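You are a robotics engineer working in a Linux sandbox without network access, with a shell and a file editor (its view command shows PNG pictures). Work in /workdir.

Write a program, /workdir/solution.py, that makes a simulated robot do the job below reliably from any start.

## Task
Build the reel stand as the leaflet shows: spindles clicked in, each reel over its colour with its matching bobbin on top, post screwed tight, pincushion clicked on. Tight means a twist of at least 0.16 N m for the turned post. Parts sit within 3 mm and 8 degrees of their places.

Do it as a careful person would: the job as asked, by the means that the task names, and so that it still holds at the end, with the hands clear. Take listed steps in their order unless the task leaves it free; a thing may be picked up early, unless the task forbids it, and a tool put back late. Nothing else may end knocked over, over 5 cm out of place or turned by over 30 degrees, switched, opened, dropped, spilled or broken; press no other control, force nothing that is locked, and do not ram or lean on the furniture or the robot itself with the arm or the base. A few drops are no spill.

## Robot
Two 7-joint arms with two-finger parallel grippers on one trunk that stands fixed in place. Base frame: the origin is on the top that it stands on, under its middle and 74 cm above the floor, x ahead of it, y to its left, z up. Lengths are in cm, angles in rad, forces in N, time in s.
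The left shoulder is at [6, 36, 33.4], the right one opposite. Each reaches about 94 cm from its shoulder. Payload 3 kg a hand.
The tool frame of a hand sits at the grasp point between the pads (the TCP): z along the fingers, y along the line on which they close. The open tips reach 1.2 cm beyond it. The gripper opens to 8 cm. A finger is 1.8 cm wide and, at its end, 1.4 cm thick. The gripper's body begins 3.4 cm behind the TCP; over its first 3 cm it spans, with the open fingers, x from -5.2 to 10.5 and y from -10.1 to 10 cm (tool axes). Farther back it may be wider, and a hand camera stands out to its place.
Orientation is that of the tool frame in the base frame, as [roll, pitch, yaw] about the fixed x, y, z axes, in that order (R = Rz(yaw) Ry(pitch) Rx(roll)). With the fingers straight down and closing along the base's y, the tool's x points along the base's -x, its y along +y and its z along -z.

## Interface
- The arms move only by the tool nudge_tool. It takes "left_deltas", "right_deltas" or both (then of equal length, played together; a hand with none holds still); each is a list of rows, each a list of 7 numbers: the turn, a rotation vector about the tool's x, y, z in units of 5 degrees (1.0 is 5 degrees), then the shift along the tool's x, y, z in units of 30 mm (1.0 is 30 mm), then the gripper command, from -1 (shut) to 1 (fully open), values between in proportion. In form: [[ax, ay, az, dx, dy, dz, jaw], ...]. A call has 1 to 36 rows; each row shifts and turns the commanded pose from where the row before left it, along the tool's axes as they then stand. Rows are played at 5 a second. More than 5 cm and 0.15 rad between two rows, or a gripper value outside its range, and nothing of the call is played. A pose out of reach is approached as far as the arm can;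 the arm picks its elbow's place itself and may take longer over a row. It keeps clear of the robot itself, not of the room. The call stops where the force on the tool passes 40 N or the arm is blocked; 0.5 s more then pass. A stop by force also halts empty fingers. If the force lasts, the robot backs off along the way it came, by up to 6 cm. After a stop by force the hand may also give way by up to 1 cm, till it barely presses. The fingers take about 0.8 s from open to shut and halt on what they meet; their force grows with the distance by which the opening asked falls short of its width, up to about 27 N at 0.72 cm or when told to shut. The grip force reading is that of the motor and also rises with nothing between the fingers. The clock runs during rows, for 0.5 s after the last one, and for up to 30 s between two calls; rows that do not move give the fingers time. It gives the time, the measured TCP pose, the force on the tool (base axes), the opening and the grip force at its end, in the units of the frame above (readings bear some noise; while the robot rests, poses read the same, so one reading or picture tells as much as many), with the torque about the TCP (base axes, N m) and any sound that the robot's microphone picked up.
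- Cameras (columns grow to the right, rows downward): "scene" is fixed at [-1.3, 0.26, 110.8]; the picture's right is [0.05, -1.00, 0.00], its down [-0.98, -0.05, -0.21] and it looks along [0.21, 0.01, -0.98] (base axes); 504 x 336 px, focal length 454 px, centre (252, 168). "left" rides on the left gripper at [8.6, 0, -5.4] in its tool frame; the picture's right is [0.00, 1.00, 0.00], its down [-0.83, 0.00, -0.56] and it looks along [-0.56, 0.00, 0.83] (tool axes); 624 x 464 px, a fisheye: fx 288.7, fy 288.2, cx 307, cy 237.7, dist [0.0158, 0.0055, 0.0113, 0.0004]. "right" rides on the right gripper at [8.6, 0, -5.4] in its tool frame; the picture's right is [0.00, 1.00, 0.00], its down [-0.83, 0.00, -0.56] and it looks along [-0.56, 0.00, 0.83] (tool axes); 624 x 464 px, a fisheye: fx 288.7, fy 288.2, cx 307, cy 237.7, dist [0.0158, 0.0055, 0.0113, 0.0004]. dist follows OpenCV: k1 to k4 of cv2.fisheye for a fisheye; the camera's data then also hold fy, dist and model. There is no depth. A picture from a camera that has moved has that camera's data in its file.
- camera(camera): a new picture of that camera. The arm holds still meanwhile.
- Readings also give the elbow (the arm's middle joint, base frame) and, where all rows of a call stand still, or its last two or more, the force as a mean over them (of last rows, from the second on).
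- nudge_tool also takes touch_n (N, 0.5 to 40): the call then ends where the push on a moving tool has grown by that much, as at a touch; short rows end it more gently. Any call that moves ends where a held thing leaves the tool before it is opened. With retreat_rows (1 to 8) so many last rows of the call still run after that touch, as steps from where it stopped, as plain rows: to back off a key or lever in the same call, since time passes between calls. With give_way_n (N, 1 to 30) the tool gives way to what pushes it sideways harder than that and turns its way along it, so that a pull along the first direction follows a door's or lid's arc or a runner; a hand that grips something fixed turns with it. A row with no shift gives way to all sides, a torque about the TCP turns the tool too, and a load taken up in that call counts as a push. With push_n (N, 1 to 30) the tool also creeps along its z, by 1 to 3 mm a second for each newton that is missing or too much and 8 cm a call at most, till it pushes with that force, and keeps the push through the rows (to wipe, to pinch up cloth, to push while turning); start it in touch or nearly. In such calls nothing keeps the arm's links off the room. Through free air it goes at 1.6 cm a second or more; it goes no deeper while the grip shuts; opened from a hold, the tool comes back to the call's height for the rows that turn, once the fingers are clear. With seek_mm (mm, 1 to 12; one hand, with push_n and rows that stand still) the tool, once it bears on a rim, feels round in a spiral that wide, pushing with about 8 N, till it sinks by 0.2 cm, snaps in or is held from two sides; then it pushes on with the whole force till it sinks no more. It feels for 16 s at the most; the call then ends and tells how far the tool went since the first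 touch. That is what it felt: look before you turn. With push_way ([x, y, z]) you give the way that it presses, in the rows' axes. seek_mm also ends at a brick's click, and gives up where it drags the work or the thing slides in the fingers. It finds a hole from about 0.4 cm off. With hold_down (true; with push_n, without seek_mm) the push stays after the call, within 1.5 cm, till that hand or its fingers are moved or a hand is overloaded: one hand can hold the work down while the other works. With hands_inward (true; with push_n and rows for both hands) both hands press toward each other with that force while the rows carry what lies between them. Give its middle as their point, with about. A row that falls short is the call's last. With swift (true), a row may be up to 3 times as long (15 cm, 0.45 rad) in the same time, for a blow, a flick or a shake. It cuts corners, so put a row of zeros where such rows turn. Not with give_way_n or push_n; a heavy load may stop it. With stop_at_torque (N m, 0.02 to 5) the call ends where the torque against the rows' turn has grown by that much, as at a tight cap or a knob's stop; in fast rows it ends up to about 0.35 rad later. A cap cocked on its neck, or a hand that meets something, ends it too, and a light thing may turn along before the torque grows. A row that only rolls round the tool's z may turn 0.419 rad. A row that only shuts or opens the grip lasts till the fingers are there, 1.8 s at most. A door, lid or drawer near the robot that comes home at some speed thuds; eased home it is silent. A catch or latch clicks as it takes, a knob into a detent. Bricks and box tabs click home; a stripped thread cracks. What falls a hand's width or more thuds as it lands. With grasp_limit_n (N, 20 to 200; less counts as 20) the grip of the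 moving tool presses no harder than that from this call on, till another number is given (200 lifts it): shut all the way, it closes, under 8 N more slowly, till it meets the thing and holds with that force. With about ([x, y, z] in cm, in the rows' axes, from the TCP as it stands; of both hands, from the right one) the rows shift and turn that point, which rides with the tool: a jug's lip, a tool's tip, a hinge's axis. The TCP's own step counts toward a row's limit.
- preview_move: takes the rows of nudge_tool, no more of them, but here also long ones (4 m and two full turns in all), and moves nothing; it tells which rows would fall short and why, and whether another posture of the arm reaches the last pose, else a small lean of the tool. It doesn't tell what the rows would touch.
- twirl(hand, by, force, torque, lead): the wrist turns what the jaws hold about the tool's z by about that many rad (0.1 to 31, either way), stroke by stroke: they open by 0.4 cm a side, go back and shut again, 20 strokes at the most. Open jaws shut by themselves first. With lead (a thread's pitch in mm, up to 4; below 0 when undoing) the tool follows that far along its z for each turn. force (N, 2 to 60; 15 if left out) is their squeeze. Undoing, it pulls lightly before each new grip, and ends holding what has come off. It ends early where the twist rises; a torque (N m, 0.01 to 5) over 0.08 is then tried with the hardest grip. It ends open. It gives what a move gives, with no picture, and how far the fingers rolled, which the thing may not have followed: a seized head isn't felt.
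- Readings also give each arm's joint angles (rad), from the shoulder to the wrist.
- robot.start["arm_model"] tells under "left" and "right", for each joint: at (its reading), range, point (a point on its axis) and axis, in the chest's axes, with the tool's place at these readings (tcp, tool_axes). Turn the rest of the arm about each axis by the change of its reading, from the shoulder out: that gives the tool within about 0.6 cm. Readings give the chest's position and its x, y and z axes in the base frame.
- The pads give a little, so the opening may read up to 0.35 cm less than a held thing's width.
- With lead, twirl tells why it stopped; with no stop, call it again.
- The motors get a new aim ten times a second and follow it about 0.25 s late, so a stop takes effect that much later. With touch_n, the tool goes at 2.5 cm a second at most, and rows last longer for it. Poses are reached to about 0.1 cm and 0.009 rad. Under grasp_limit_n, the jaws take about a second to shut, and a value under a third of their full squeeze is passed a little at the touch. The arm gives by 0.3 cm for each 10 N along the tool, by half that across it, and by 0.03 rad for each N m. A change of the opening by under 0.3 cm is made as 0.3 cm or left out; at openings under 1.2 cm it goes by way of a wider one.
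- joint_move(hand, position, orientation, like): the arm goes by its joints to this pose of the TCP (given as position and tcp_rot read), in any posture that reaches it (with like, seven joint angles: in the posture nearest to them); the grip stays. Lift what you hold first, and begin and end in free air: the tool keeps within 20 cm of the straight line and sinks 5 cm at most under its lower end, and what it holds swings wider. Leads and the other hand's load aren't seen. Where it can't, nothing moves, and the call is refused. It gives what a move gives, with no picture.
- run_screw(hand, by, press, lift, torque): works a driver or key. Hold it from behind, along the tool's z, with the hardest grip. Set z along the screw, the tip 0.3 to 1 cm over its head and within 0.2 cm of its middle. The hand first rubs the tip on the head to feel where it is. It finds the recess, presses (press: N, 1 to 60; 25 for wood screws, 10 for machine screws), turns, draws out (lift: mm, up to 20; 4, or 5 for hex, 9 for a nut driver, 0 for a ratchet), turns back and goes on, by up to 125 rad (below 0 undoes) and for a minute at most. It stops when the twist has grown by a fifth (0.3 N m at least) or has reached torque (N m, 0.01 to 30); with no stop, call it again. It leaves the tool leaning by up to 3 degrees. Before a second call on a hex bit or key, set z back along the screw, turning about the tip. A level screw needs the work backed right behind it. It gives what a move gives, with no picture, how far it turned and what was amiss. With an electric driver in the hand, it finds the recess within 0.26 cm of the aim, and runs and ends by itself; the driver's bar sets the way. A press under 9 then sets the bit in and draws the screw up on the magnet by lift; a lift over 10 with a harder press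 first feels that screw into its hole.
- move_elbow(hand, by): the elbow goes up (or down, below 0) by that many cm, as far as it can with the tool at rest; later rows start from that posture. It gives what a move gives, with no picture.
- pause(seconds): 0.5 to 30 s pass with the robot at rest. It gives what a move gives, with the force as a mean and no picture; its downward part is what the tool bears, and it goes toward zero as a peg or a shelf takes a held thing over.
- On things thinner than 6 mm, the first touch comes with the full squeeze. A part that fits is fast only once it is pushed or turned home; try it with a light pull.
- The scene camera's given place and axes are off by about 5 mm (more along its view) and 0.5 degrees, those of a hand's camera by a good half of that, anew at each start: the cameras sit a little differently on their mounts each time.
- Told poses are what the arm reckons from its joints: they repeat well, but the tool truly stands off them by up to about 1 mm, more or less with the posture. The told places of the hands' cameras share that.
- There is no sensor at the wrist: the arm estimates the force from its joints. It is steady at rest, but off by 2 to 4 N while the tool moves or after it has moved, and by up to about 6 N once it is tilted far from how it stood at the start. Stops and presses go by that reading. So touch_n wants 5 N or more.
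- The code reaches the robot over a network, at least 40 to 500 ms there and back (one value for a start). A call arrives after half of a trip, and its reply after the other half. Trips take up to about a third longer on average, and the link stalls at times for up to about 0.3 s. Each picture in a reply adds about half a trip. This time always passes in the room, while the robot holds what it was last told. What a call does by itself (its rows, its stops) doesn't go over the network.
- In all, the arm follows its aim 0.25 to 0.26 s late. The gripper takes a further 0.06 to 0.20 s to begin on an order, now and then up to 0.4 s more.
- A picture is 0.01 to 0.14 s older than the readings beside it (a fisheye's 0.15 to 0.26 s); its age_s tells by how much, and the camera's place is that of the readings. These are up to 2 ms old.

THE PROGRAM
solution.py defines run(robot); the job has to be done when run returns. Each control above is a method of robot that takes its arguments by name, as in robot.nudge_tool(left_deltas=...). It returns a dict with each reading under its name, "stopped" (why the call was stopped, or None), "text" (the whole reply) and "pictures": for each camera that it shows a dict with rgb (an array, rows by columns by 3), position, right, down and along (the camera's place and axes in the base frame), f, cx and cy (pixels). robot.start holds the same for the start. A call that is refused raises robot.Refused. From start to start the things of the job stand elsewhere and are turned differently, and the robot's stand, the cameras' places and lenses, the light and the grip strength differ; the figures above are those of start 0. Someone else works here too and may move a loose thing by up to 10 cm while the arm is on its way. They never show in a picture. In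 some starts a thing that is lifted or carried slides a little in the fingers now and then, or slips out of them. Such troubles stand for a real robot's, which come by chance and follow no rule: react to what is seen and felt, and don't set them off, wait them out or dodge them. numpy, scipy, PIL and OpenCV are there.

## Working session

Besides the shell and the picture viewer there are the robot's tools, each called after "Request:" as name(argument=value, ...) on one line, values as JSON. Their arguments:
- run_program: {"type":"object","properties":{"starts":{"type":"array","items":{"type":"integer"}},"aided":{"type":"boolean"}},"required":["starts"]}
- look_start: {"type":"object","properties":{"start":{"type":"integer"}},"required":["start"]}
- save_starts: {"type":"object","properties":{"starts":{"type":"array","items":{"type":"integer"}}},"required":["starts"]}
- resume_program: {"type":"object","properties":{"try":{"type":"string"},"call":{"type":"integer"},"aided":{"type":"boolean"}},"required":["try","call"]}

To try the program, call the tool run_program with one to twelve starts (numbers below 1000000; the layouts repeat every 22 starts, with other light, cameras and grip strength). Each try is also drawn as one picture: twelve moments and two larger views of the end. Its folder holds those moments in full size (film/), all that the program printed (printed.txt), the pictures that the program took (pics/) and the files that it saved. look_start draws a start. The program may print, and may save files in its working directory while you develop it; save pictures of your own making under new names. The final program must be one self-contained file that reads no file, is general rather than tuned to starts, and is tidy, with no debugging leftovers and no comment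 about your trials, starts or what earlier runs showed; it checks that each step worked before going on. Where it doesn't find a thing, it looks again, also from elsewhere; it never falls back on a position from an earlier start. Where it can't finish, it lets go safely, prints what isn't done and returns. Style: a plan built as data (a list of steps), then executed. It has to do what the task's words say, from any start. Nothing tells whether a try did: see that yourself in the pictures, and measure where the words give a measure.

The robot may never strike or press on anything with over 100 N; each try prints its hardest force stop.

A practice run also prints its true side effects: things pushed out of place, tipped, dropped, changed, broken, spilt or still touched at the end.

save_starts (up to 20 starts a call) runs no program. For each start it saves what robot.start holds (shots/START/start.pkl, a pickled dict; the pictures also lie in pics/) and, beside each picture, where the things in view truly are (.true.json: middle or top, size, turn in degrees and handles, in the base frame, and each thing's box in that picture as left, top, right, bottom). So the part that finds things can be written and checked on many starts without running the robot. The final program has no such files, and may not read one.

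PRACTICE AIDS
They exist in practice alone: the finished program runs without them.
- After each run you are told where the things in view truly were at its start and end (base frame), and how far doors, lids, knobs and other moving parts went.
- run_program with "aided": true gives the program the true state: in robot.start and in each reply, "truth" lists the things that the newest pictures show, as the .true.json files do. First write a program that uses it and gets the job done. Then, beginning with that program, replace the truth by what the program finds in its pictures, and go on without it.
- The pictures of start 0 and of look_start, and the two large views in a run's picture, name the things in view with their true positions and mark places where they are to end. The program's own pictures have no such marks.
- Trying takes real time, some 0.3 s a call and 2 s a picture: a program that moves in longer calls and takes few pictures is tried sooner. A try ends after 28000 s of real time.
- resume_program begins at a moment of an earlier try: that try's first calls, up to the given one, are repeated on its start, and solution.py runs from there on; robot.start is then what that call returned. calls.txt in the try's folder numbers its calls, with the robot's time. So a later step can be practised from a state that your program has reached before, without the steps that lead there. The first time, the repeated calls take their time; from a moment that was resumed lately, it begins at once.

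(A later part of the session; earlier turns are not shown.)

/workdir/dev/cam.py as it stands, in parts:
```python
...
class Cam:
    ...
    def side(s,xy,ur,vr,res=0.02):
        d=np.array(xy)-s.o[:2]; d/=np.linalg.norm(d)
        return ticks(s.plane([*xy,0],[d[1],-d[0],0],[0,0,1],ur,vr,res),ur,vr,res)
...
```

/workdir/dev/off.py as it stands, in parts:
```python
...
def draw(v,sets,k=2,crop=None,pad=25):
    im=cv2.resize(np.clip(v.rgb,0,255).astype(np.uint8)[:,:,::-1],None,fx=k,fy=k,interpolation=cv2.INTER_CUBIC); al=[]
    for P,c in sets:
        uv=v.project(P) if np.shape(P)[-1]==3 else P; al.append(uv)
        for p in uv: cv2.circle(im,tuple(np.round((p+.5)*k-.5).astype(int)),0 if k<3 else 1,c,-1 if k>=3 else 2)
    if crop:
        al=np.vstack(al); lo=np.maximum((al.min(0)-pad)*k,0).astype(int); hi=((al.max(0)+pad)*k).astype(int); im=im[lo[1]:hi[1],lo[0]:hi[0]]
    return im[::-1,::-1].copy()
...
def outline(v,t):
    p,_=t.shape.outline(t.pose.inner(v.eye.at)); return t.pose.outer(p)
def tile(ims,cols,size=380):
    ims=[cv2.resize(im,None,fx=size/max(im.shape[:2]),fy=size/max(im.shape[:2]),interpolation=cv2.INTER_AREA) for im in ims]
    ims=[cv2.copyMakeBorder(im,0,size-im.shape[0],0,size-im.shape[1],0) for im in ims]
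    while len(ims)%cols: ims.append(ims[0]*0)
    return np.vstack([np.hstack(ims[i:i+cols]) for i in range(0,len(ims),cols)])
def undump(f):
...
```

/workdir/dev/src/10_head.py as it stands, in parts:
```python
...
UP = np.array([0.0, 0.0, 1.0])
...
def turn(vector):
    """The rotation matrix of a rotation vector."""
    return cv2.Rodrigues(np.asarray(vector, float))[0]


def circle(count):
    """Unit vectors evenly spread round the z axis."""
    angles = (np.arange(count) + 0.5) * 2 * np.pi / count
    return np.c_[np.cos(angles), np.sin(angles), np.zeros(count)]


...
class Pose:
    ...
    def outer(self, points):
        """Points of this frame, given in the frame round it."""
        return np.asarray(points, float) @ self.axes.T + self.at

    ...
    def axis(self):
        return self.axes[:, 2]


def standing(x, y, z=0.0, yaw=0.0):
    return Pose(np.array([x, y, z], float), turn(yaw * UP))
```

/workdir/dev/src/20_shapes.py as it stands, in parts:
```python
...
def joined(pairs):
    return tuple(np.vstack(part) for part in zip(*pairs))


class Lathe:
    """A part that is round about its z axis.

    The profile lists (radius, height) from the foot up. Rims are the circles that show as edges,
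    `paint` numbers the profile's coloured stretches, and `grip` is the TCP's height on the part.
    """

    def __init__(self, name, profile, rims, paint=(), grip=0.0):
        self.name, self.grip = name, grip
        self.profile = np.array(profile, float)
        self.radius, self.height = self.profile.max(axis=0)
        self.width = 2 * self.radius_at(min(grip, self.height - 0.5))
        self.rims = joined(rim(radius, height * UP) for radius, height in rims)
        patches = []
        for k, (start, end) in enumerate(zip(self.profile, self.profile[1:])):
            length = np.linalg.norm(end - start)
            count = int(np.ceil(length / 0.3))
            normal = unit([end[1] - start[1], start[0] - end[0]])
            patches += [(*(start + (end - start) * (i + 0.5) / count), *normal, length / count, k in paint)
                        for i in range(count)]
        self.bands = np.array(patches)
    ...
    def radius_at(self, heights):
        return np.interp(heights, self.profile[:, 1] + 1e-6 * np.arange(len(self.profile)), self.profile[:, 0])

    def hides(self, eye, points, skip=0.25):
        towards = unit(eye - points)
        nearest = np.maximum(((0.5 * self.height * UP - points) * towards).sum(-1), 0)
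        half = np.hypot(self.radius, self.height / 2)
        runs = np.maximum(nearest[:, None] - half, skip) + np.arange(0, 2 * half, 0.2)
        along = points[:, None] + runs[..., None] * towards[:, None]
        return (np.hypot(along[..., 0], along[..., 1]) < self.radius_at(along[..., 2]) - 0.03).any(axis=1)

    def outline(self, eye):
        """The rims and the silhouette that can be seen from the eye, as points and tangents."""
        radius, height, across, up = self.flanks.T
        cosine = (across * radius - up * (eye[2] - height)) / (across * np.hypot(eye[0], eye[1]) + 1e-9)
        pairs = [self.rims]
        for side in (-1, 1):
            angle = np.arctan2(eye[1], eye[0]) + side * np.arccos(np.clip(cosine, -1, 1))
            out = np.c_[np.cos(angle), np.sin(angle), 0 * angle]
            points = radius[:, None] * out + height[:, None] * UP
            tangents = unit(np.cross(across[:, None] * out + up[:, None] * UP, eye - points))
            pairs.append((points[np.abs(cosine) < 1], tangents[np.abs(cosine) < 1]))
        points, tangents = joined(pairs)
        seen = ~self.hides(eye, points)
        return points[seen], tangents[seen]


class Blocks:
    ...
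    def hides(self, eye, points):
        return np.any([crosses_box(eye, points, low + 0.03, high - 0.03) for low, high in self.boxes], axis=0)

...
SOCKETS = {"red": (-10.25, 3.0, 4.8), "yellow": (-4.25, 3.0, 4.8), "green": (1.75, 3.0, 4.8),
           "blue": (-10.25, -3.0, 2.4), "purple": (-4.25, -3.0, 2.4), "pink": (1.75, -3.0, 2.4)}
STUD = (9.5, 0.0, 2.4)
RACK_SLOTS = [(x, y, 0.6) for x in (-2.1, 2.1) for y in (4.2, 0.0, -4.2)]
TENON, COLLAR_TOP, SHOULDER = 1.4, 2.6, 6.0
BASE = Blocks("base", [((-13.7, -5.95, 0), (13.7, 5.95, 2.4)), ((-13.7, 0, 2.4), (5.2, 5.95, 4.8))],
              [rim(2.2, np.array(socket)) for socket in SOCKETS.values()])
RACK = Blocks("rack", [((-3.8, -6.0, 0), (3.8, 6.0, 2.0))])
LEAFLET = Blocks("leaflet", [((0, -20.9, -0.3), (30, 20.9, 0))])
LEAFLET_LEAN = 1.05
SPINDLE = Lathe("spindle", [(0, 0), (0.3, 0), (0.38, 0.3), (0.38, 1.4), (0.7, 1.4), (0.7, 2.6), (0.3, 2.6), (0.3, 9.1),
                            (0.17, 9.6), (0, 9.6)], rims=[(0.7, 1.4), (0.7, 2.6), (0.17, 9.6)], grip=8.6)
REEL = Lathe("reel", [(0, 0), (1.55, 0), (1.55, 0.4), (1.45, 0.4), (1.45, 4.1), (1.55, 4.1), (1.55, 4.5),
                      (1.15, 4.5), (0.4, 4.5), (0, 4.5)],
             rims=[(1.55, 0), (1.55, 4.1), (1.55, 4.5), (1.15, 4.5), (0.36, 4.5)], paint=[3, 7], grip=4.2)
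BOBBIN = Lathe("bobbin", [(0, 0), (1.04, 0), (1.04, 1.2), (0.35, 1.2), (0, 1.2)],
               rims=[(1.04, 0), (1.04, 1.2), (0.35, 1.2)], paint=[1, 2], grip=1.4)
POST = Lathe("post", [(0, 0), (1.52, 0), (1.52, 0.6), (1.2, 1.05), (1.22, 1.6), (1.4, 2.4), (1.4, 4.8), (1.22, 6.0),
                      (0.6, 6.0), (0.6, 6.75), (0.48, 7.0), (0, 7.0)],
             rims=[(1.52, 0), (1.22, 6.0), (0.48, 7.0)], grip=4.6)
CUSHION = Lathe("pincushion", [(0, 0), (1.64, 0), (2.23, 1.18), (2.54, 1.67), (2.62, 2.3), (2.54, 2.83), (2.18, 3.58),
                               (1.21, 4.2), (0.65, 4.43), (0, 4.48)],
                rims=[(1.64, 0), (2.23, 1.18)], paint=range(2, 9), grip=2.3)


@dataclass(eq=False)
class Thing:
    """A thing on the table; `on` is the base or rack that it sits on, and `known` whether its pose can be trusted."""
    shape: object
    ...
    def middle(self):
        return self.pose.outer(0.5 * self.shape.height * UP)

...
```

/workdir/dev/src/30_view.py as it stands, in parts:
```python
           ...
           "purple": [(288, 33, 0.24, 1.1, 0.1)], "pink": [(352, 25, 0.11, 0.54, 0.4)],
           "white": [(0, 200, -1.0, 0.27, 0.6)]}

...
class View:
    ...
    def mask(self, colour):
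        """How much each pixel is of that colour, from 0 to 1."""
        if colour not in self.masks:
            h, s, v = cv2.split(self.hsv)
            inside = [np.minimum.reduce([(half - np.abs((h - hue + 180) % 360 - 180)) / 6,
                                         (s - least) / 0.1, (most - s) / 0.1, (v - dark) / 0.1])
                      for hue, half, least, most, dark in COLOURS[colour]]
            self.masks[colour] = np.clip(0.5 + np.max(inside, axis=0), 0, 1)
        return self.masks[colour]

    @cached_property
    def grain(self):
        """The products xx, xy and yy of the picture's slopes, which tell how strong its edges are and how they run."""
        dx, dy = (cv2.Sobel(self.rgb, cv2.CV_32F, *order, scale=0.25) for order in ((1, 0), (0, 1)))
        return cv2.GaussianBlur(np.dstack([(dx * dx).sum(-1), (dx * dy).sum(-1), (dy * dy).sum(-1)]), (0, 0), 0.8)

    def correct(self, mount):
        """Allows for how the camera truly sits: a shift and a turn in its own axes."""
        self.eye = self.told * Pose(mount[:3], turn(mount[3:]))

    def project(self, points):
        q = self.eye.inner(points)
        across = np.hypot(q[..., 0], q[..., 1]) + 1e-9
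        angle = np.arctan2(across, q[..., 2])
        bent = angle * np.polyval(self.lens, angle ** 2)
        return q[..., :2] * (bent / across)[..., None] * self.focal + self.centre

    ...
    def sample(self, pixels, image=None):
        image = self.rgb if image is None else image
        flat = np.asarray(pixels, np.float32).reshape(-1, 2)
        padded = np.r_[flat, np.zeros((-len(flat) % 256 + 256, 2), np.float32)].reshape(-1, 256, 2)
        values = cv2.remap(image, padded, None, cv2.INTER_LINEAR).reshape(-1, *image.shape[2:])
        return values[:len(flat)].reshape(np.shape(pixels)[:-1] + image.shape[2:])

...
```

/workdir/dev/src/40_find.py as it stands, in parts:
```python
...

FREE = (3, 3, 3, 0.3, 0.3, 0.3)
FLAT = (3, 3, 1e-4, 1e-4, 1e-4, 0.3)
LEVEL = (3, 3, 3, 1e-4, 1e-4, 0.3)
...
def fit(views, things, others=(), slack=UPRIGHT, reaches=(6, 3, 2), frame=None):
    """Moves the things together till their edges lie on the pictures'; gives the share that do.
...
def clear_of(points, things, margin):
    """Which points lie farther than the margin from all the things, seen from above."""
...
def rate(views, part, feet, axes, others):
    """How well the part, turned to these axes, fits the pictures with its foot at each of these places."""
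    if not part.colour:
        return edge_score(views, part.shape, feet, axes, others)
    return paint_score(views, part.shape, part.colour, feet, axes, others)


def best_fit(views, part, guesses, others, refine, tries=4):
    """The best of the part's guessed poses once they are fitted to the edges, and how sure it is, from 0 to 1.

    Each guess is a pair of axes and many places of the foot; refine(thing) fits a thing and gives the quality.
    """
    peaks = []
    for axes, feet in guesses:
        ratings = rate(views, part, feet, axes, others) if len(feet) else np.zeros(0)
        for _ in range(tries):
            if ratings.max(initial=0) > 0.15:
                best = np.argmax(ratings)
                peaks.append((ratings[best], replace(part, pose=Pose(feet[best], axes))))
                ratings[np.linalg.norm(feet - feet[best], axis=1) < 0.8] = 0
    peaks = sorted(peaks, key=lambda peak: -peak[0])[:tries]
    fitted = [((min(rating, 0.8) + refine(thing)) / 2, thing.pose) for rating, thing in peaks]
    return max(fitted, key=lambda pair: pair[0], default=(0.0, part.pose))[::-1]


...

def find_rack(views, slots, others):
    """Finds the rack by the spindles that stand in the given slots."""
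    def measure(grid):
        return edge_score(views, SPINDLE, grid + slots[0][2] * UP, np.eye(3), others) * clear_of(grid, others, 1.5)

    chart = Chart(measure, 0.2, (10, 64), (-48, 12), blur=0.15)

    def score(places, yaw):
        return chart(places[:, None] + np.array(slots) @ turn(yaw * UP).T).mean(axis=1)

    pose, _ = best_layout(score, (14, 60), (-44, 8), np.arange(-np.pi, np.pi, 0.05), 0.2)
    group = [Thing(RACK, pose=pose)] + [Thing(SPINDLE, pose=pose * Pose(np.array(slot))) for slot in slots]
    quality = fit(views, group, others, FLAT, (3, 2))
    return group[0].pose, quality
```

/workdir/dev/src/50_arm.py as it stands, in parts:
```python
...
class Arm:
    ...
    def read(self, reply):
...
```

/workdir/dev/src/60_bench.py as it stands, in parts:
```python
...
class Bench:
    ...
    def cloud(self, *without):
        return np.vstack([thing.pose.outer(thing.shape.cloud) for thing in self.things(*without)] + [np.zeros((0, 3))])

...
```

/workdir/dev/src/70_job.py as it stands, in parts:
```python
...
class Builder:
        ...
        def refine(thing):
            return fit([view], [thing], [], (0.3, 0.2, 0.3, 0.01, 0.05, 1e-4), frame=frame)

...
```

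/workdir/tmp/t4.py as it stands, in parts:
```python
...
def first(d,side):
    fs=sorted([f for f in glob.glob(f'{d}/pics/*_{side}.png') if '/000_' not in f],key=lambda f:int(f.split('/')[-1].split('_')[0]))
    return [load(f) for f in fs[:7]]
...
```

View /workdir/tmp/a.png

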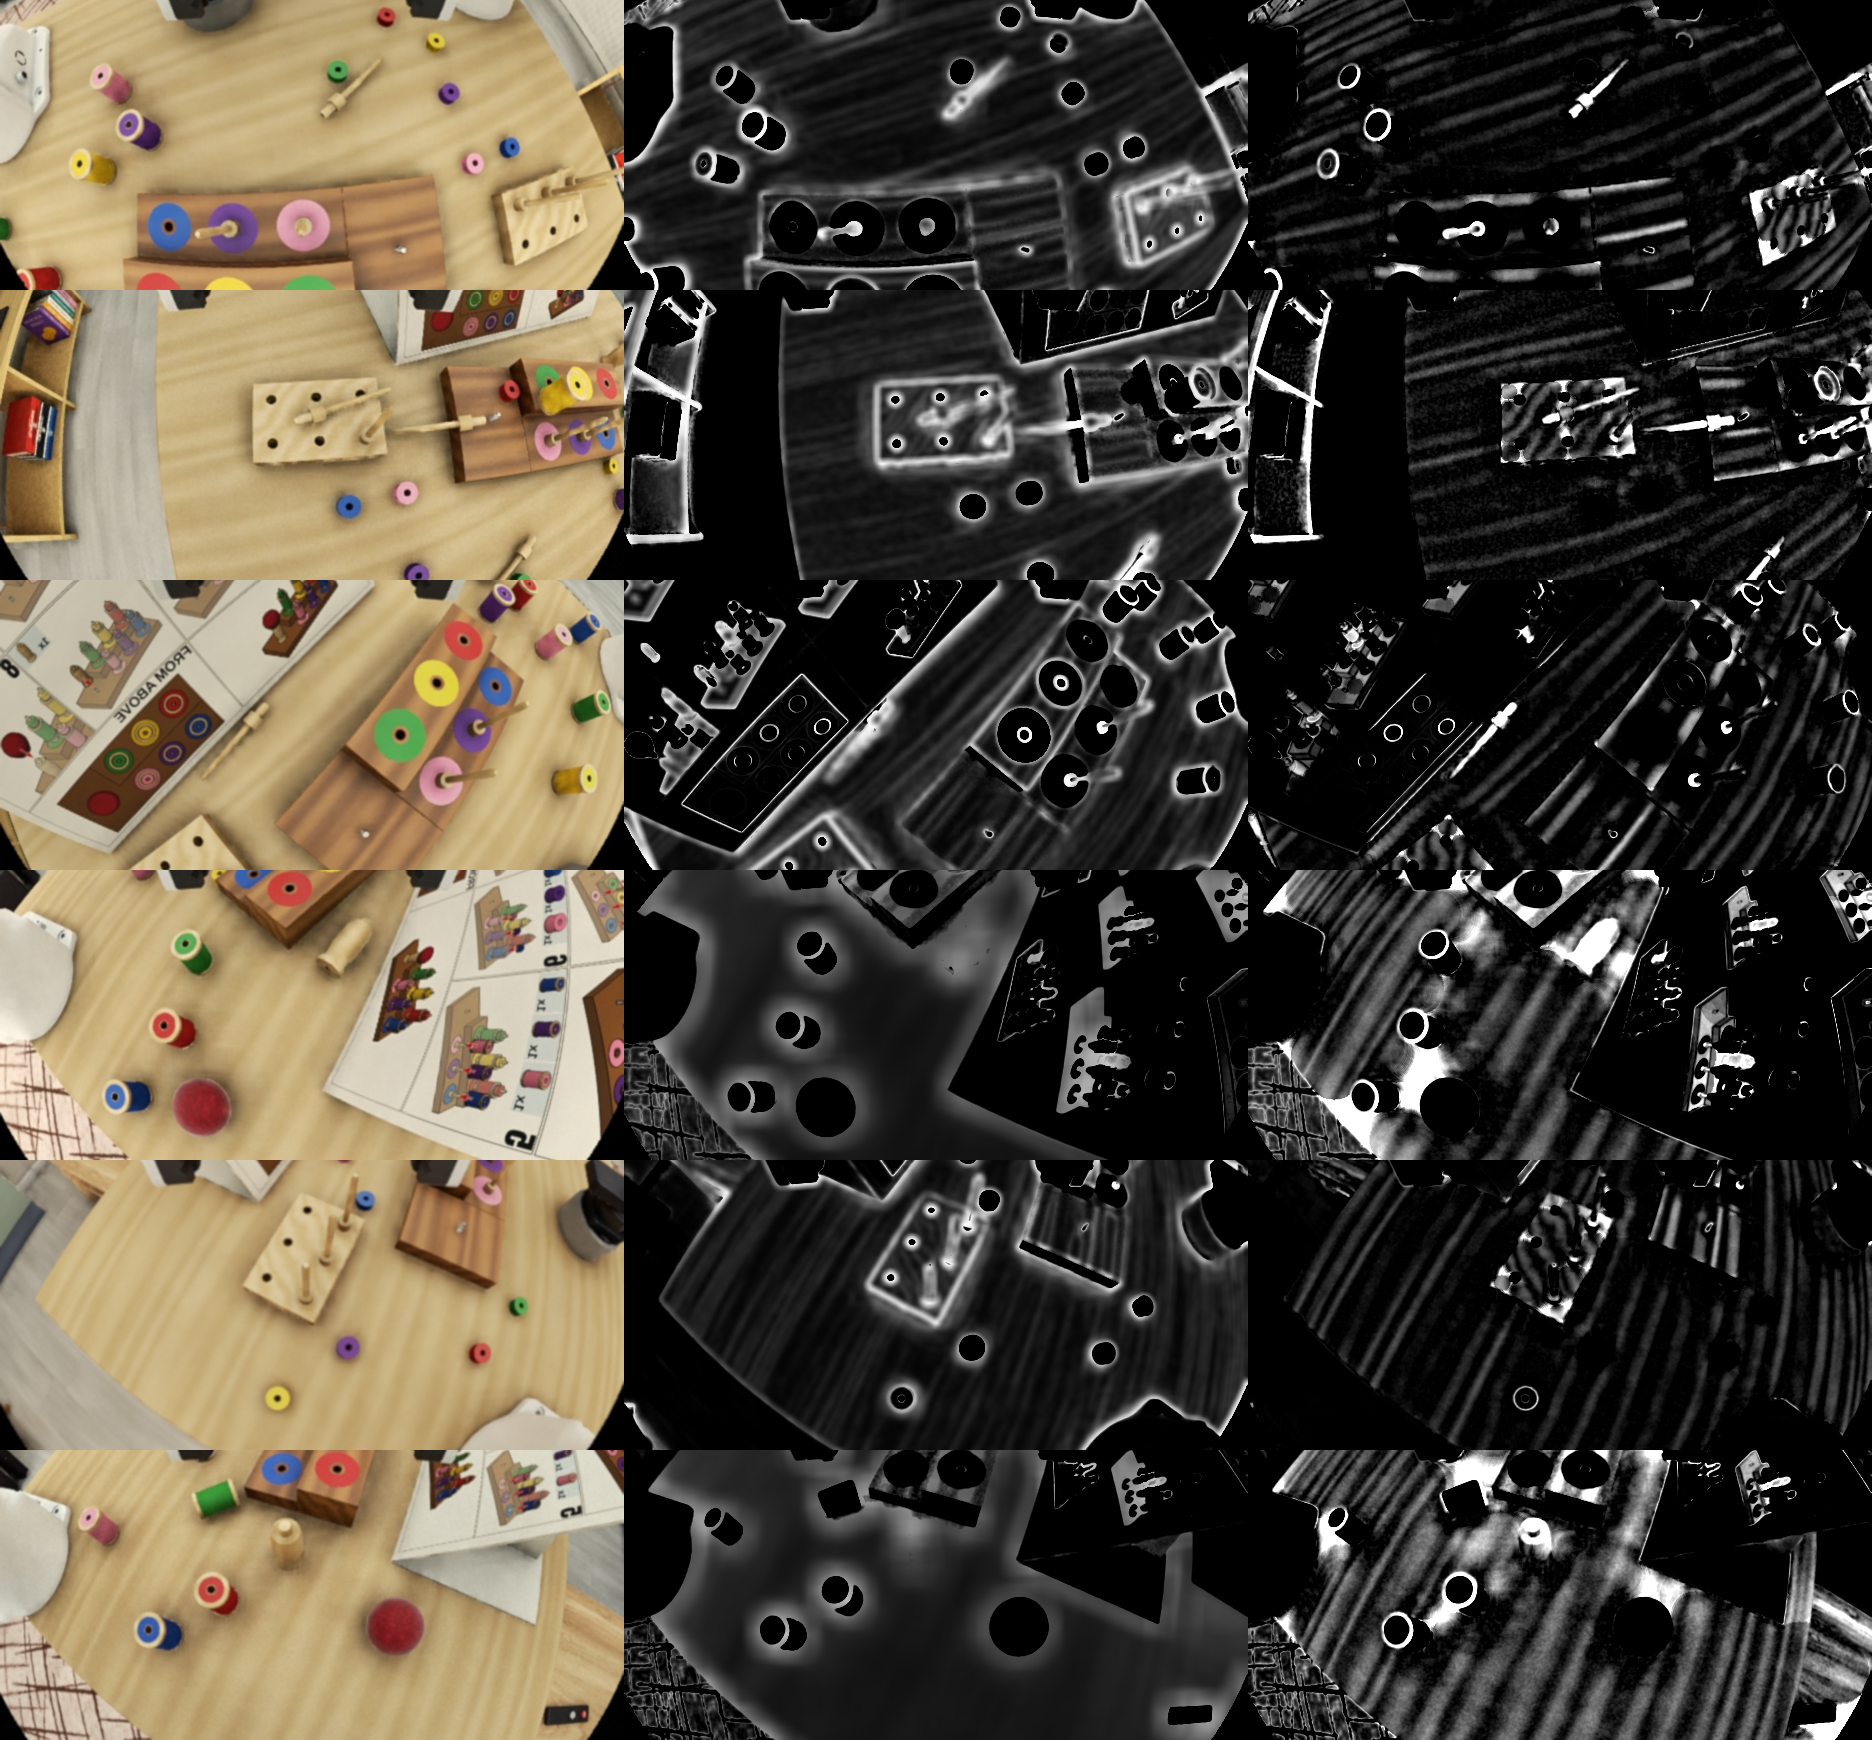

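```bash
cd /workdir && python3 - <<'EOF'
p='dev/src/20_shapes.py'; s=open(p).read()
s=s.replace('''    The profile lists (radius, height) from the foot up. Rims are the circles that show as edges,
    `paint` numbers the profile's coloured stretches, and `grip` is the TCP's height on the part.
    """

    def __init__(self, name, profile, rims, paint=(), grip=0.0):
        self.name, self.grip = name, grip
        self.profile = np.array(profile, float)
        self.radius, self.height = self.profile.max(axis=0)
        self.width = 2 * self.radius_at(min(grip, self.height - 0.5))
''','''    The profile lists (radius, height) from the foot up. Rims are the circles that show as edges, and
    `paint` numbers the profile's coloured stretches. The TCP belongs at the height `grip` when the
    fingers come from above the part, and at `waist` when they come from its side.
    """

    def __init__(self, name, profile, rims, grip, waist, paint=(), reversible=False):
        self.name, self.grip, self.waist, self.reversible = name, grip, waist, reversible
        self.profile = np.array(profile, float)
        self.radius, self.height = self.profile.max(axis=0)
        self.width = 2 * self.radius_at(waist)
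''')
a=s.index('SPINDLE = Lathe'); b=s.index('@dataclass(eq=False)\nclass Thing')
s=s[:a]+'''SPINDLE = Lathe("spindle", [(0, 0), (0.3, 0), (0.38, 0.3), (0.38, 1.4), (0.7, 1.4), (0.7, 2.6), (0.3, 2.6), (0.3, 9.1),
                            (0.17, 9.6), (0, 9.6)],
                rims=[(0.7, 1.4), (0.7, 2.6), (0.17, 9.6)], grip=8.6, waist=6.8)
REEL = Lathe("reel", [(0, 0), (0.4, 0), (1.15, 0), (1.55, 0), (1.55, 0.4), (1.45, 0.4), (1.45, 4.1), (1.55, 4.1),
                      (1.55, 4.5), (1.15, 4.5), (0.4, 4.5), (0, 4.5)],
             rims=[(1.55, 0), (1.55, 0.4), (1.55, 4.1), (1.55, 4.5), (1.15, 4.5), (0.36, 4.5)],
             grip=4.2, waist=3.4, paint=[1, 5, 9], reversible=True)
BOBBIN = Lathe("bobbin", [(0, 0), (0.35, 0), (1.04, 0), (1.04, 1.2), (0.35, 1.2), (0, 1.2)],
               rims=[(1.04, 0), (1.04, 1.2), (0.35, 1.2)], grip=1.4, waist=0.6, paint=[1, 2, 3], reversible=True)
POST = Lathe("post", [(0, 0), (1.52, 0), (1.52, 0.6), (1.2, 1.05), (1.22, 1.6), (1.4, 2.4), (1.4, 4.8), (1.22, 6.0),
                      (0.6, 6.0), (0.6, 6.75), (0.48, 7.0), (0, 7.0)],
             rims=[(1.52, 0), (1.22, 6.0), (0.48, 7.0)], grip=4.6, waist=4.2)
CUSHION = Lathe("pincushion", [(0, 0), (1.64, 0), (2.23, 1.18), (2.54, 1.67), (2.62, 2.3), (2.54, 2.83), (2.18, 3.58),
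                               (1.21, 4.2), (0.65, 4.43), (0, 4.48)],
                rims=[(1.64, 0), (2.23, 1.18)], grip=2.3, waist=2.3, paint=range(2, 9))


'''+s[b:]
s=s.replace("rims=[(1.55, 0), (1.55, 0.4), (1.55, 4.1)","rims=[(1.55, 0), (1.55, 4.1)")
open(p,'w').write(s)

p='dev/src/30_view.py'; s=open(p).read()
s=s.replace('''           "white": [(0, 200, -1.0, 0.27, 0.6)]}''','''           "white": [(0, 200, -1.0, 0.27, 0.6)], "wood": [(38, 11, 0.2, 0.66, 0.35)]}''')
s=s.replace('''    @cached_property
    def grain(self):''','''    def streaks(self, width):
        """How much each pixel belongs to a streak of light wood, narrower than `width` pixels, from 0 to 1."""
        disc = cv2.getStructuringElement(cv2.MORPH_ELLIPSE, (width, width))
        return np.clip(cv2.morphologyEx(self.rgb[..., 1], cv2.MORPH_TOPHAT, disc) / 40, 0, 1) * self.mask("wood")

    @cached_property
    def grain(self):''')
open(p,'w').write(s)

p='dev/src/40_find.py'; s=open(p).read()
a=s.index('def find_rack')
s=s[:a]+'''def attitudes(shape):
    """Axes that point all ways, closely enough for the part's length."""
    rings = 2 * int(1.7 * shape.height + 2)
    tilts = np.linspace(0, np.pi, rings + 1)[:rings // 2 + 1 if shape.reversible else None]
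    return [turn(tilt * side) for tilt in tilts for side in circle(max(1, int(2 * rings * np.sin(tilt))))]


def find_fallen(views, part, others, place, holes):
    """Finds a part near the place in any attitude: where the views agree on its colour, or stuck in one of the holes."""
    shape, step = part.shape, 0.15 + part.shape.radius / 10
    low = np.array([*place[:2] - 16, 0])
    voxels = np.stack(np.meshgrid(*map(np.arange, low, low + [32, 32, 15], [step] * 3), indexing="ij"), -1)
    marks = [view.mask(part.colour) if part.colour else view.streaks(int(10 + 12 * shape.width)) for view in views]
    volume = np.mean([view.sample(view.project(voxels), mark) for view, mark in zip(views, marks)], axis=0)
    middles = voxels[volume > max(0.35, np.quantile(volume, 0.97))]
    middles = middles[clear_of(middles, [other for other in others if other.shape is LEAFLET], 0)]
    gaps = cKDTree(np.vstack([other.pose.outer(other.shape.cloud) for other in others])).query(middles)[0]
    middles = middles[np.minimum(gaps, middles[:, 2]) > 0.3]
    core = shape.cloud[shape.painted | (not part.colour)]
    core = (core[::len(core) // 24 | 1] - 0.5 * shape.height * UP) * [0.6, 0.6, 0.9]
    ranked, stuck = [], []
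    for axes in attitudes(shape):
        cells = np.rint((middles - low) / step).astype(int)[:, None] + np.rint(core @ axes.T / step).astype(int)
        fill = volume.ravel()[np.ravel_multi_index(cells.T, volume.shape, mode="clip")].mean(axis=0)
        best = np.argsort(-fill)[:400]
        ranked.append((fill.max(initial=0), axes, middles[best] - 0.5 * shape.height * axes[:, 2]))
        if not part.colour and axes[2, 2] > 0.75:
            stuck.append((axes, np.array([hole - depth * axes[:, 2] for hole in holes for depth in (0.2, 0.6, 1.0, 1.4)])))
    guesses = [guess[1:] for guess in sorted(ranked, key=lambda guess: -guess[0])[:80]]
    return max((best_fit(views, part, some, others, lambda thing: fit(views, [thing], others, FREE), 8)
                for some in (guesses, stuck)), key=lambda found: found[1])


'''+s[a:]
s=s.replace('''    fitted = [((min(rating, 0.8) + refine(thing)) / 2, thing.pose) for rating, thing in peaks]
    return max(fitted, key=lambda pair: pair[0], default=(0.0, part.pose))[::-1]
''','''    fitted = [(part.pose, 0.0)]
    for _, thing in peaks:
        quality = refine(thing)
        rating = rate(views, part, thing.pose.at[None], thing.pose.axes, others)[0]
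        fitted.append((thing.pose, (min(rating, 0.8) + quality) / 2))
        if VERB: print('      ', thing.middle.round(2), thing.pose.axis.round(2), round(_, 2), round(rating, 2), round(quality, 2))
    return max(fitted, key=lambda found: found[1])
''')
s=s.replace("FREE = (3, 3, 3","VERB = False\nFREE = (3, 3, 3")
open(p,'w').write(s)
EOF
cat > tmp/f2.py <<'EOF'
exec(open('dev/off.py').read())
VERB='-v' in sys.argv
def holes(others):
    H=[]
    for t in others:
        if t.shape is BASE: H+=list(t.pose.outer([*SOCKETS.values(),np.array(STUD)+1.2*UP]))
        if t.shape is RACK: H+=list(t.pose.outer(np.array(RACK_SLOTS)+TENON*UP))
    return H
ims=[]
for d in [a for a in sys.argv[1:] if a[0]!='-']:
    extra=[]
    for f in sorted(glob.glob(f'data/{d}*.pkl' if 'dump' in d else f'data/{d}/dump*.pkl')):
        vs,aim,others=undump(f); others=[o for o in others if o.known or o.on]
        if aim.on: others=[o for o in others]
        others+=extra
        t=time.time()
        pose,sure=find_fallen(vs,aim,others,aim.pose.at,holes(others))
        aim.pose=pose
        print(f,aim.name,len(vs),aim.middle.round(2),pose.axis.round(2),round(sure,2),round(time.time()-t,1),'s',flush=True)
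        extra.append(aim)
        v=vs[1]; im=draw(v,[(outline(v,aim),(255,0,255))],3,True,25); ims.append(im)
cv2.imwrite('tmp/a.png',tile(ims,6,300))
EOF
timeout 570 python3 tmp/f2.py r031/s46 r031/s48
```

```text
data/r031/s46/dump0.pkl spindle 4 [ 16.73 -12.11   0.58] [-0.45 -0.89 -0.07] 0.83 35.6 s
data/r031/s46/dump1.pkl spindle 4 [ 33.85 -16.33   2.12] [ 0.22 -0.88 -0.43] 0.84 31.8 s
data/r031/s46/dump2.pkl yellow reel 4 [32.23 -3.4   7.05] [0. 0. 1.] 0.85 2.0 s
data/r031/s46/dump3.pkl red bobbin 4 [34.97 -6.6   2.97] [-0.01 -0.01  1.  ] 0.9 1.3 s
data/r031/s46/dump4.pkl yellow bobbin 4 [20.78  9.86  0.78] [-0.57 -0.69  0.45] 0.7 1.4 s
data/r031/s46/dump5.pkl spindle 4 [ 33.87 -16.28   2.13] [ 0.23 -0.9  -0.38] 0.79 31.8 s
data/r031/s46/dump6.pkl post 4 [38.7  10.83  1.32] [ 0.14 -0.99  0.01] 0.82 10.6 s
data/r031/s46/dump7.pkl red pincushion 4 [36.49 32.7   2.24] [-0.21  0.45  0.87] 0.8 1.8 s
data/r031/s46/dump8.pkl pink reel 3 [ 22.37 -17.17   2.24] [-0.01  0.01  1.  ] 0.84 1.8 s
data/r031/s48/dump0.pkl spindle 4 [22.72 -0.62  0.57] [ 0.89 -0.44 -0.09] 0.8 24.4 s
data/r031/s48/dump1.pkl spindle 4 [29.25 -4.71  2.93] [-0.9   0.41 -0.11] 0.87 33.3 s
data/r031/s48/dump2.pkl green reel 4 [27.55 16.59  1.65] [ 0.6  -0.67  0.44] 0.62 1.9 s
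data/r031/s48/dump3.pkl red bobbin 4 [35.83 -6.44  3.03] [-0.04 -0.14  0.99] 0.86 1.2 s
data/r031/s48/dump4.pkl yellow bobbin 4 [ 29.65 -36.02   0.61] [0.03 0.1  0.99] 0.83 1.0 s
data/r031/s48/dump5.pkl post 4 [ 39.69 -22.03   6.05] [ 0.07 -0.47  0.88] 0.56 10.7 s
```

```bash
cd /workdir && timeout 570 python3 tmp/f2.py -v r031/s48/dump2 r031/s46/dump4 r031/s46/dump7
```

```text
       [27.41 16.36  1.5 ] [ 0.33 -0.84  0.43] 0.73 0.76 0.36
       [26.88 16.75  2.19] [-0.75  0.59  0.3 ] 0.73 0.73 0.38
       [27.62 16.82  1.3 ] [-0.43  0.88  0.18] 0.73 0.72 0.35
       [27.55 16.59  1.65] [ 0.6  -0.67  0.44] 0.72 0.79 0.45
       [27.52 16.83  1.31] [ 0.38 -0.81  0.44] 0.72 0.74 0.39
       [27.28 16.58  2.01] [ 0.42 -0.77  0.48] 0.72 0.74 0.44
       [27.64 16.78  1.99] [ 0.63 -0.1   0.77] 0.72 0.69 0.21
       [27.25 17.06  2.26] [-0.53  0.73  0.43] 0.71 0.67 0.4
data/r031/s48/dump2.pkl green reel 4 [27.55 16.59  1.65] [ 0.6  -0.67  0.44] 0.62 1.7 s
       [20.88  9.79  0.97] [ 0.77 -0.63 -0.13] 0.95 0.91 0.46
       [20.82  9.88  0.95] [-0.98 -0.21  0.03] 0.89 0.79 0.48
       [20.79  9.88  0.74] [-0.84 -0.01  0.54] 0.89 0.85 0.57
       [20.91  9.89  0.73] [ 0.94 -0.24 -0.23] 0.89 0.76 0.48
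       [20.87  9.89  0.65] [-0.79  0.39  0.47] 0.89 0.87 0.5
       [20.88  9.72  1.04] [ 0.52 -0.85 -0.13] 0.88 0.77 0.47
       [20.81  9.87  0.89] [ 0.74 -0.33  0.58] 0.87 0.81 0.58
       [20.78  9.86  0.78] [-0.57 -0.69  0.45] 0.87 0.85 0.61
data/r031/s46/dump4.pkl yellow bobbin 4 [20.78  9.86  0.78] [-0.57 -0.69  0.45] 0.7 1.3 s
       [36.49 32.71  2.35] [0.07 0.59 0.81] 0.83 0.73 0.74
       [36.48 32.69  2.31] [0.16 0.54 0.82] 0.83 0.72 0.77
       [36.49 32.71  2.14] [-0.05  0.38  0.92] 0.82 0.73 0.83
       [36.47 32.68  2.28] [0.27 0.37 0.89] 0.82 0.72 0.8
       [36.49 32.69  2.28] [-0.04  0.44  0.9 ] 0.82 0.69 0.87
       [36.49 32.71  2.34] [0.31 0.52 0.8 ] 0.82 0.72 0.73
       [36.49 32.7   2.24] [-0.21  0.45  0.87] 0.81 0.73 0.87
       [36.5  32.71  2.37] [0.45 0.47 0.76] 0.81 0.73 0.72
data/r031/s46/dump7.pkl red pincushion 4 [36.49 32.7   2.24] [-0.21  0.45  0.87] 0.8 1.7 s
```

```bash
cd /workdir && python3 - <<'EOF'
p='dev/src/20_shapes.py'; s=open(p).read()
s=s.replace("def hides(self, eye, points, skip=0.25):","def hides(self, eye, points, skip=0.05):")
s=s.replace('''        points, tangents = joined(pairs)
        seen = ~self.hides(eye, points)''','''        points, tangents = joined(pairs)
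        seen = ~self.hides(eye, points, 0.25)''')
open(p,'w').write(s)
p='dev/src/40_find.py'; s=open(p).read()
a=s.index('def attitudes'); b=s.index('def find_rack')
s=s[:a]+'''def attitudes(shape):
    """Axes that point all ways, closely enough for the part's length: a ring for each tilt, the upright one first."""
    count = 2 * int(1.5 * shape.height + 2)
    tilts = np.linspace(0, np.pi, count + 1)[:count // 2 + 1 if shape.reversible else None]
    return [[turn(tilt * side) for side in circle(max(1, int(2 * count * np.sin(tilt))))] for tilt in tilts]


def find_fallen(views, part, others, place, holes):
    """Finds a part near the place in any attitude: where the views agree on its colour, or stuck in one of the holes."""
    shape, step = part.shape, 0.15 + part.shape.radius / 10
    low = np.array([*place[:2] - 16, 0])
    voxels = np.stack(np.meshgrid(*map(np.arange, low, low + [32, 32, 15], [step] * 3), indexing="ij"), -1)
    marks = [view.mask(part.colour) if part.colour else view.streaks(int(10 + 12 * shape.width)) for view in views]
    volume = np.mean([view.sample(view.project(voxels), mark) for view, mark in zip(views, marks)], axis=0)
    middles = voxels[volume > max(0.35, np.quantile(volume, 0.985))]
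    middles = middles[clear_of(middles, [other for other in others if other.shape is LEAFLET], 0)]
    gaps = cKDTree(np.vstack([other.pose.outer(other.shape.cloud) for other in others])).query(middles)[0]
    middles = middles[np.minimum(gaps, middles[:, 2]) > 0.3]
    core = shape.cloud[shape.painted | (not part.colour)]
    core = (core[::len(core) // 24 | 1] - 0.5 * shape.height * UP) * [0.6, 0.6, 0.9]

    def fullest(axes):
        cells = np.rint((middles - low) / step).astype(int)[:, None] + np.rint(core @ axes.T / step).astype(int)
        fill = volume.ravel()[np.ravel_multi_index(cells.T, volume.shape, mode="clip")].mean(axis=0)
        return fill.max(initial=0), axes, middles[np.argsort(-fill)[:300]] - 0.5 * shape.height * axes[:, 2]

    found = []
    for ring in attitudes(shape):
        upright = not found
        ranked = sorted(map(fullest, ring), key=lambda guess: -guess[0])
        guesses = [guess[1:] for guess in ranked[:None if part.colour else 4] if guess[0] > 0.4]
        guesses += [(axes, np.array([hole - depth * axes[:, 2] for hole in holes for depth in (0.2, 0.6, 1.0, 1.4)]))
                    for axes in ring if axes[2, 2] > 0.8]
        pose, sureness = best_fit(views, part, guesses, others,
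                                  lambda thing: fit(views, [thing], others, LEVEL if upright else FREE), 3)
        found.append((pose, sureness + 0.05 * upright))
    return max(found, key=lambda pair: pair[1])


'''+s[b:]
open(p,'w').write(s)
p='tmp/f2.py'; s=open(p).read()
s=s.replace("def holes(others):\n    H=[]","def holes(others,aim):\n    H=[]\n    if aim.shape is POST: return [others[0].pose.outer(np.array(STUD)+1.4*UP)]\n    if aim.colour: return []")
s=s.replace("holes(others))","holes(others,aim))").replace(",np.array(STUD)+1.2*UP]","]")
open(p,'w').write(s)
EOF
(timeout 570 python3 tmp/f2.py r031/s46 r031/s48 r027/s45/dump0 > tmp/o1.txt; cp tmp/a.png tmp/a1.png) & sed 's#tmp/a.png#tmp/a2.png#' tmp/f2.py > tmp/f3.py; timeout 570 python3 tmp/f3.py r031/s52 r031/s55 r027/s49/dump0 r027/s53/dump0; wait; cat tmp/o1.txt
```

```text
data/r031/s52/dump0.pkl spindle 4 [37.91  3.92  0.51] [-0.62  0.77 -0.1 ] 0.82 21.0 s
data/r031/s52/dump1.pkl spindle 4 [29.32 -3.87  5.33] [ 0.24  0.97 -0.07] 0.87 20.2 s
data/r031/s52/dump2.pkl yellow reel 4 [25.99 -2.69  6.94] [-0.24  0.    0.97] 0.82 3.1 s
data/r031/s52/dump3.pkl red bobbin 4 [27.52 -7.16  3.37] [ 0.96 -0.28  0.04] 0.72 1.2 s
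data/r031/s52/dump4.pkl yellow bobbin 4 [ 27.98 -33.9    0.56] [-0.  0.  1.] 0.9 0.8 s
data/r031/s52/dump5.pkl spindle 4 [ 34.59 -24.44   2.5 ] [-0.35 -0.93 -0.06] 0.83 18.1 s
data/r031/s52/dump6.pkl red pincushion 4 [42.03 31.52  2.35] [-0.  0.  1.] 0.86 5.0 s
data/r031/s52/dump7.pkl pink reel 2 [11.89 12.96  1.46] [-0.45 -0.89  0.02] 0.84 2.0 s
data/r031/s55/dump0.pkl spindle 4 [ 40.32 -12.86   0.6 ] [-0.17 -0.98 -0.07] 0.79 19.2 s
data/r031/s55/dump1.pkl spindle 4 [30.84 -8.5   3.  ] [ 0.99  0.13 -0.1 ] 0.85 19.8 s
data/r031/s55/dump2.pkl green reel 3 [9.04 4.98 1.52] [-0.73 -0.69  0.02] 0.86 2.7 s
data/r031/s55/dump3.pkl yellow reel 4 [29.82 -0.89  7.16] [-0.09 -0.13  0.99] 0.6 2.9 s
data/r031/s55/dump4.pkl spindle 3 [ 38.65 -30.63   2.21] [ 0.82 -0.54 -0.2 ] 0.8 15.5 s
data/r031/s55/dump5.pkl post 4 [47.05 22.73  1.42] [ 0.37  0.93 -0.01] 0.82 7.1 s
data/r031/s55/dump6.pkl red pincushion 4 [40.88 31.84  2.35] [ 0. -0.  1.] 0.89 4.9 s
data/r031/s55/dump7.pkl pink reel 4 [32.35 32.22  1.42] [ 0.85 -0.53  0.01] 0.84 3.5 s
data/r027/s49/dump0.pkl spindle 3 [ 35.   -22.6    5.35] [ 0. -0.  1.] 0.75 16.5 s
data/r027/s53/dump0.pkl green bobbin 3 [26.68 -9.37  0.53] [ 0. -0.  1.] 0.91 0.8 s
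data/r031/s46/dump0.pkl spindle 4 [ 16.73 -12.11   0.55] [-0.46 -0.89 -0.08] 0.83 20.3 s
data/r031/s46/dump1.pkl spindle 4 [ 33.86 -16.36   2.13] [ 0.22 -0.88 -0.42] 0.84 20.3 s
data/r031/s46/dump2.pkl yellow reel 4 [32.23 -3.4   7.05] [0. 0. 1.] 0.9 2.9 s
data/r031/s46/dump3.pkl red bobbin 4 [34.97 -6.6   2.97] [-0. -0.  1.] 0.95 1.0 s
data/r031/s46/dump4.pkl yellow bobbin 4 [20.79  9.86  0.58] [-0. -0.  1.] 0.91 1.0 s
data/r031/s46/dump5.pkl spindle 4 [ 33.9  -16.39   2.31] [ 0.23 -0.92 -0.31] 0.73 19.2 s
data/r031/s46/dump6.pkl post 4 [38.7  10.83  1.33] [ 0.14 -0.99  0.01] 0.81 8.0 s
data/r031/s46/dump7.pkl red pincushion 4 [36.47 32.71  2.28] [ 0. -0.  1.] 0.82 5.2 s
data/r031/s46/dump8.pkl pink reel 3 [ 22.35 -17.16   2.23] [-0.  0.  1.] 0.88 2.8 s
data/r031/s48/dump0.pkl spindle 4 [22.73 -0.62  0.58] [ 0.89 -0.45 -0.09] 0.81 19.5 s
data/r031/s48/dump1.pkl spindle 4 [29.25 -4.71  2.93] [-0.9   0.41 -0.11] 0.88 20.6 s
data/r031/s48/dump2.pkl green reel 4 [27.37 16.77  1.35] [ 0.64 -0.77  0.08] 0.84 3.3 s
data/r031/s48/dump3.pkl red bobbin 4 [35.81 -6.51  3.01] [-0. -0.  1.] 0.92 0.9 s
data/r031/s48/dump4.pkl yellow bobbin 4 [ 29.67 -35.97   0.6 ] [-0.  0.  1.] 0.91 0.8 s
data/r031/s48/dump5.pkl post 4 [37.21 18.59  3.47] [-0. -0.  1.] 0.83 7.5 s
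data/r027/s45/dump0.pkl spindle 3 [18.7   2.19  5.05] [ 0.   -0.01  1.  ] 0.79 16.6 s
```

```bash
cd /workdir && cat > tmp/f4.py <<'EOF'
exec(open('dev/off.py').read())
vs,aim,others=undump('data/r027/s45/dump0.pkl')
for o in others: print(o.name,o.middle.round(2),o.pose.axis.round(3))
print(aim.pose.at)
EOF
python3 tmp/f4.py; timeout 570 python3 tmp/f2.py -v r027/s45/dump0 | head -20
```

```text
base [22.04 -3.25  2.44] [ 0. -0.  1.]
leaflet [42.57  2.58  0.  ] [-0.866 -0.045  0.498]
rack [ 35.63 -22.27   1.  ] [ 0. -0.  1.]
red pincushion [40.23 30.24  2.24] [-0.  0.  1.]
red reel [28.56 23.93  2.25] [ 0. -0.  1.]
yellow reel [12.46 15.38  2.25] [ 0. -0.  1.]
green reel [22.36 31.42  2.25] [ 0. -0.  1.]
blue reel [36.93 19.21  2.25] [0. 0. 1.]
purple reel [35.37 12.9   2.25] [ 0. -0.  1.]
pink reel [17.82 23.57  2.25] [0. 0. 1.]
red bobbin [ 14.67 -24.22   0.6 ] [0. 0. 1.]
yellow bobbin [ 31.58 -35.99   0.6 ] [-0.  0.  1.]
green bobbin [ 10.98 -17.26   0.6 ] [0. 0. 1.]
blue bobbin [ 32.55 -13.21   0.6 ] [ 0. -0.  1.]
purple bobbin [ 27.88 -28.95   0.6 ] [ 0. -0.  1.]
pink bobbin [37.52 -7.61  0.6 ] [-0. -0.  1.]
spindle [19.   -4.92  5.84] [ 0. -0.  1.]
spindle [19.16  1.08  5.84] [ 0. -0.  1.]
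spindle [19.32  7.07  5.84] [ 0. -0.  1.]
spindle [ 33.53 -22.31   5.4 ] [ 0. -0.  1.]
spindle [ 33.45 -18.11   5.4 ] [ 0. -0.  1.]
post [22.7  13.99  3.5 ] [-0. -0.  1.]
[ 33.626 -26.479   3.13 ]
       [ 33.64 -26.48   4.84] [0. 0. 1.] 0.53 0.56 0.6
       [ 33.64 -26.5    5.72] [0. 0. 1.] 0.46 0.48 0.45
       [ 32.31 -26.7    1.74] [-0. -0.  1.] 0.42 0.33 0.2
       [ 32.08 -26.98   1.05] [-0.09  0.01  1.  ] 0.56 0.6 0.27
       [ 32.19 -26.44   1.52] [-0.13 -0.07  0.99] 0.54 0.42 0.42
       [ 33.41 -18.35   5.34] [-0.02 -0.06  1.  ] 0.52 0.59 0.5
       [18.7   2.19  5.05] [ 0.   -0.01  1.  ] 0.62 0.69 0.89
       [ 32.47 -26.69   0.46] [-0.2   0.13  0.97] 0.62 0.0 0.39
       [19.17 -5.48  5.83] [ 0.08 -0.2   0.98] 0.45 0.39 0.62
       [19.18  1.56  5.17] [ 0.18 -0.23  0.96] 0.51 0.63 0.84
       [19.41 -4.91  5.5 ] [ 0.27 -0.28  0.92] 0.51 0.45 0.53
       [19.51  1.15  5.58] [ 0.17 -0.22  0.96] 0.49 0.57 0.86
       [18.46  2.51  4.43] [ 0.21 -0.29  0.93] 0.54 0.64 0.72
       [20.02 -5.52  5.36] [ 0.29 -0.32  0.9 ] 0.52 0.49 0.57
       [ 38.43 -27.24   3.44] [-0.25 -0.23  0.94] 0.5 0.22 0.21
       [20.04  0.46  5.17] [ 0.21 -0.29  0.93] 0.49 0.56 0.85
       [19.52  1.14  5.25] [ 0.28 -0.37  0.89] 0.47 0.57 0.88
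       [ 36.8  -23.7    5.19] [-0.21 -0.4   0.89] 0.47 0.47 0.31
       [ 36.87 -19.92   4.93] [-0.27 -0.45  0.85] 0.47 0.53 0.31
       [18.17  2.87  4.43] [-0.45  0.58  0.68] 0.47 0.41 0.65
```

```bash
cd /workdir && cat > tmp/f4.py <<'EOF'
exec(open('dev/off.py').read())
vs,aim,others=undump('data/r027/s45/dump0.pkl')
ims=[]
for z in (0.6,0.04):
    aim.pose=standing(33.62,-26.5,z)
    c=replace(aim)
    print(z,rate(vs,aim,aim.pose.at[None],aim.pose.axes,others),fit(vs,[c],others,LEVEL),c.pose.at, [fit([v],[replace(aim)],others,LEVEL) for v in vs])
    for v in vs: ims.append(draw(v,[(outline(v,aim),(255,0,255))],6,True,15))
cv2.imwrite('tmp/a.png',tile(ims,3,500))
EOF
python3 tmp/f4.py
```

```text
0.6 [0.525] 0.6018837094306946 [ 33.642 -26.476   0.032] [0.7873547673225403, 0.8593006134033203, 0.8188727498054504]
0.04 [0.591] 0.5992996096611023 [ 33.641 -26.475   0.029] [0.7753437757492065, 0.8502042889595032, 0.7478958964347839]
```

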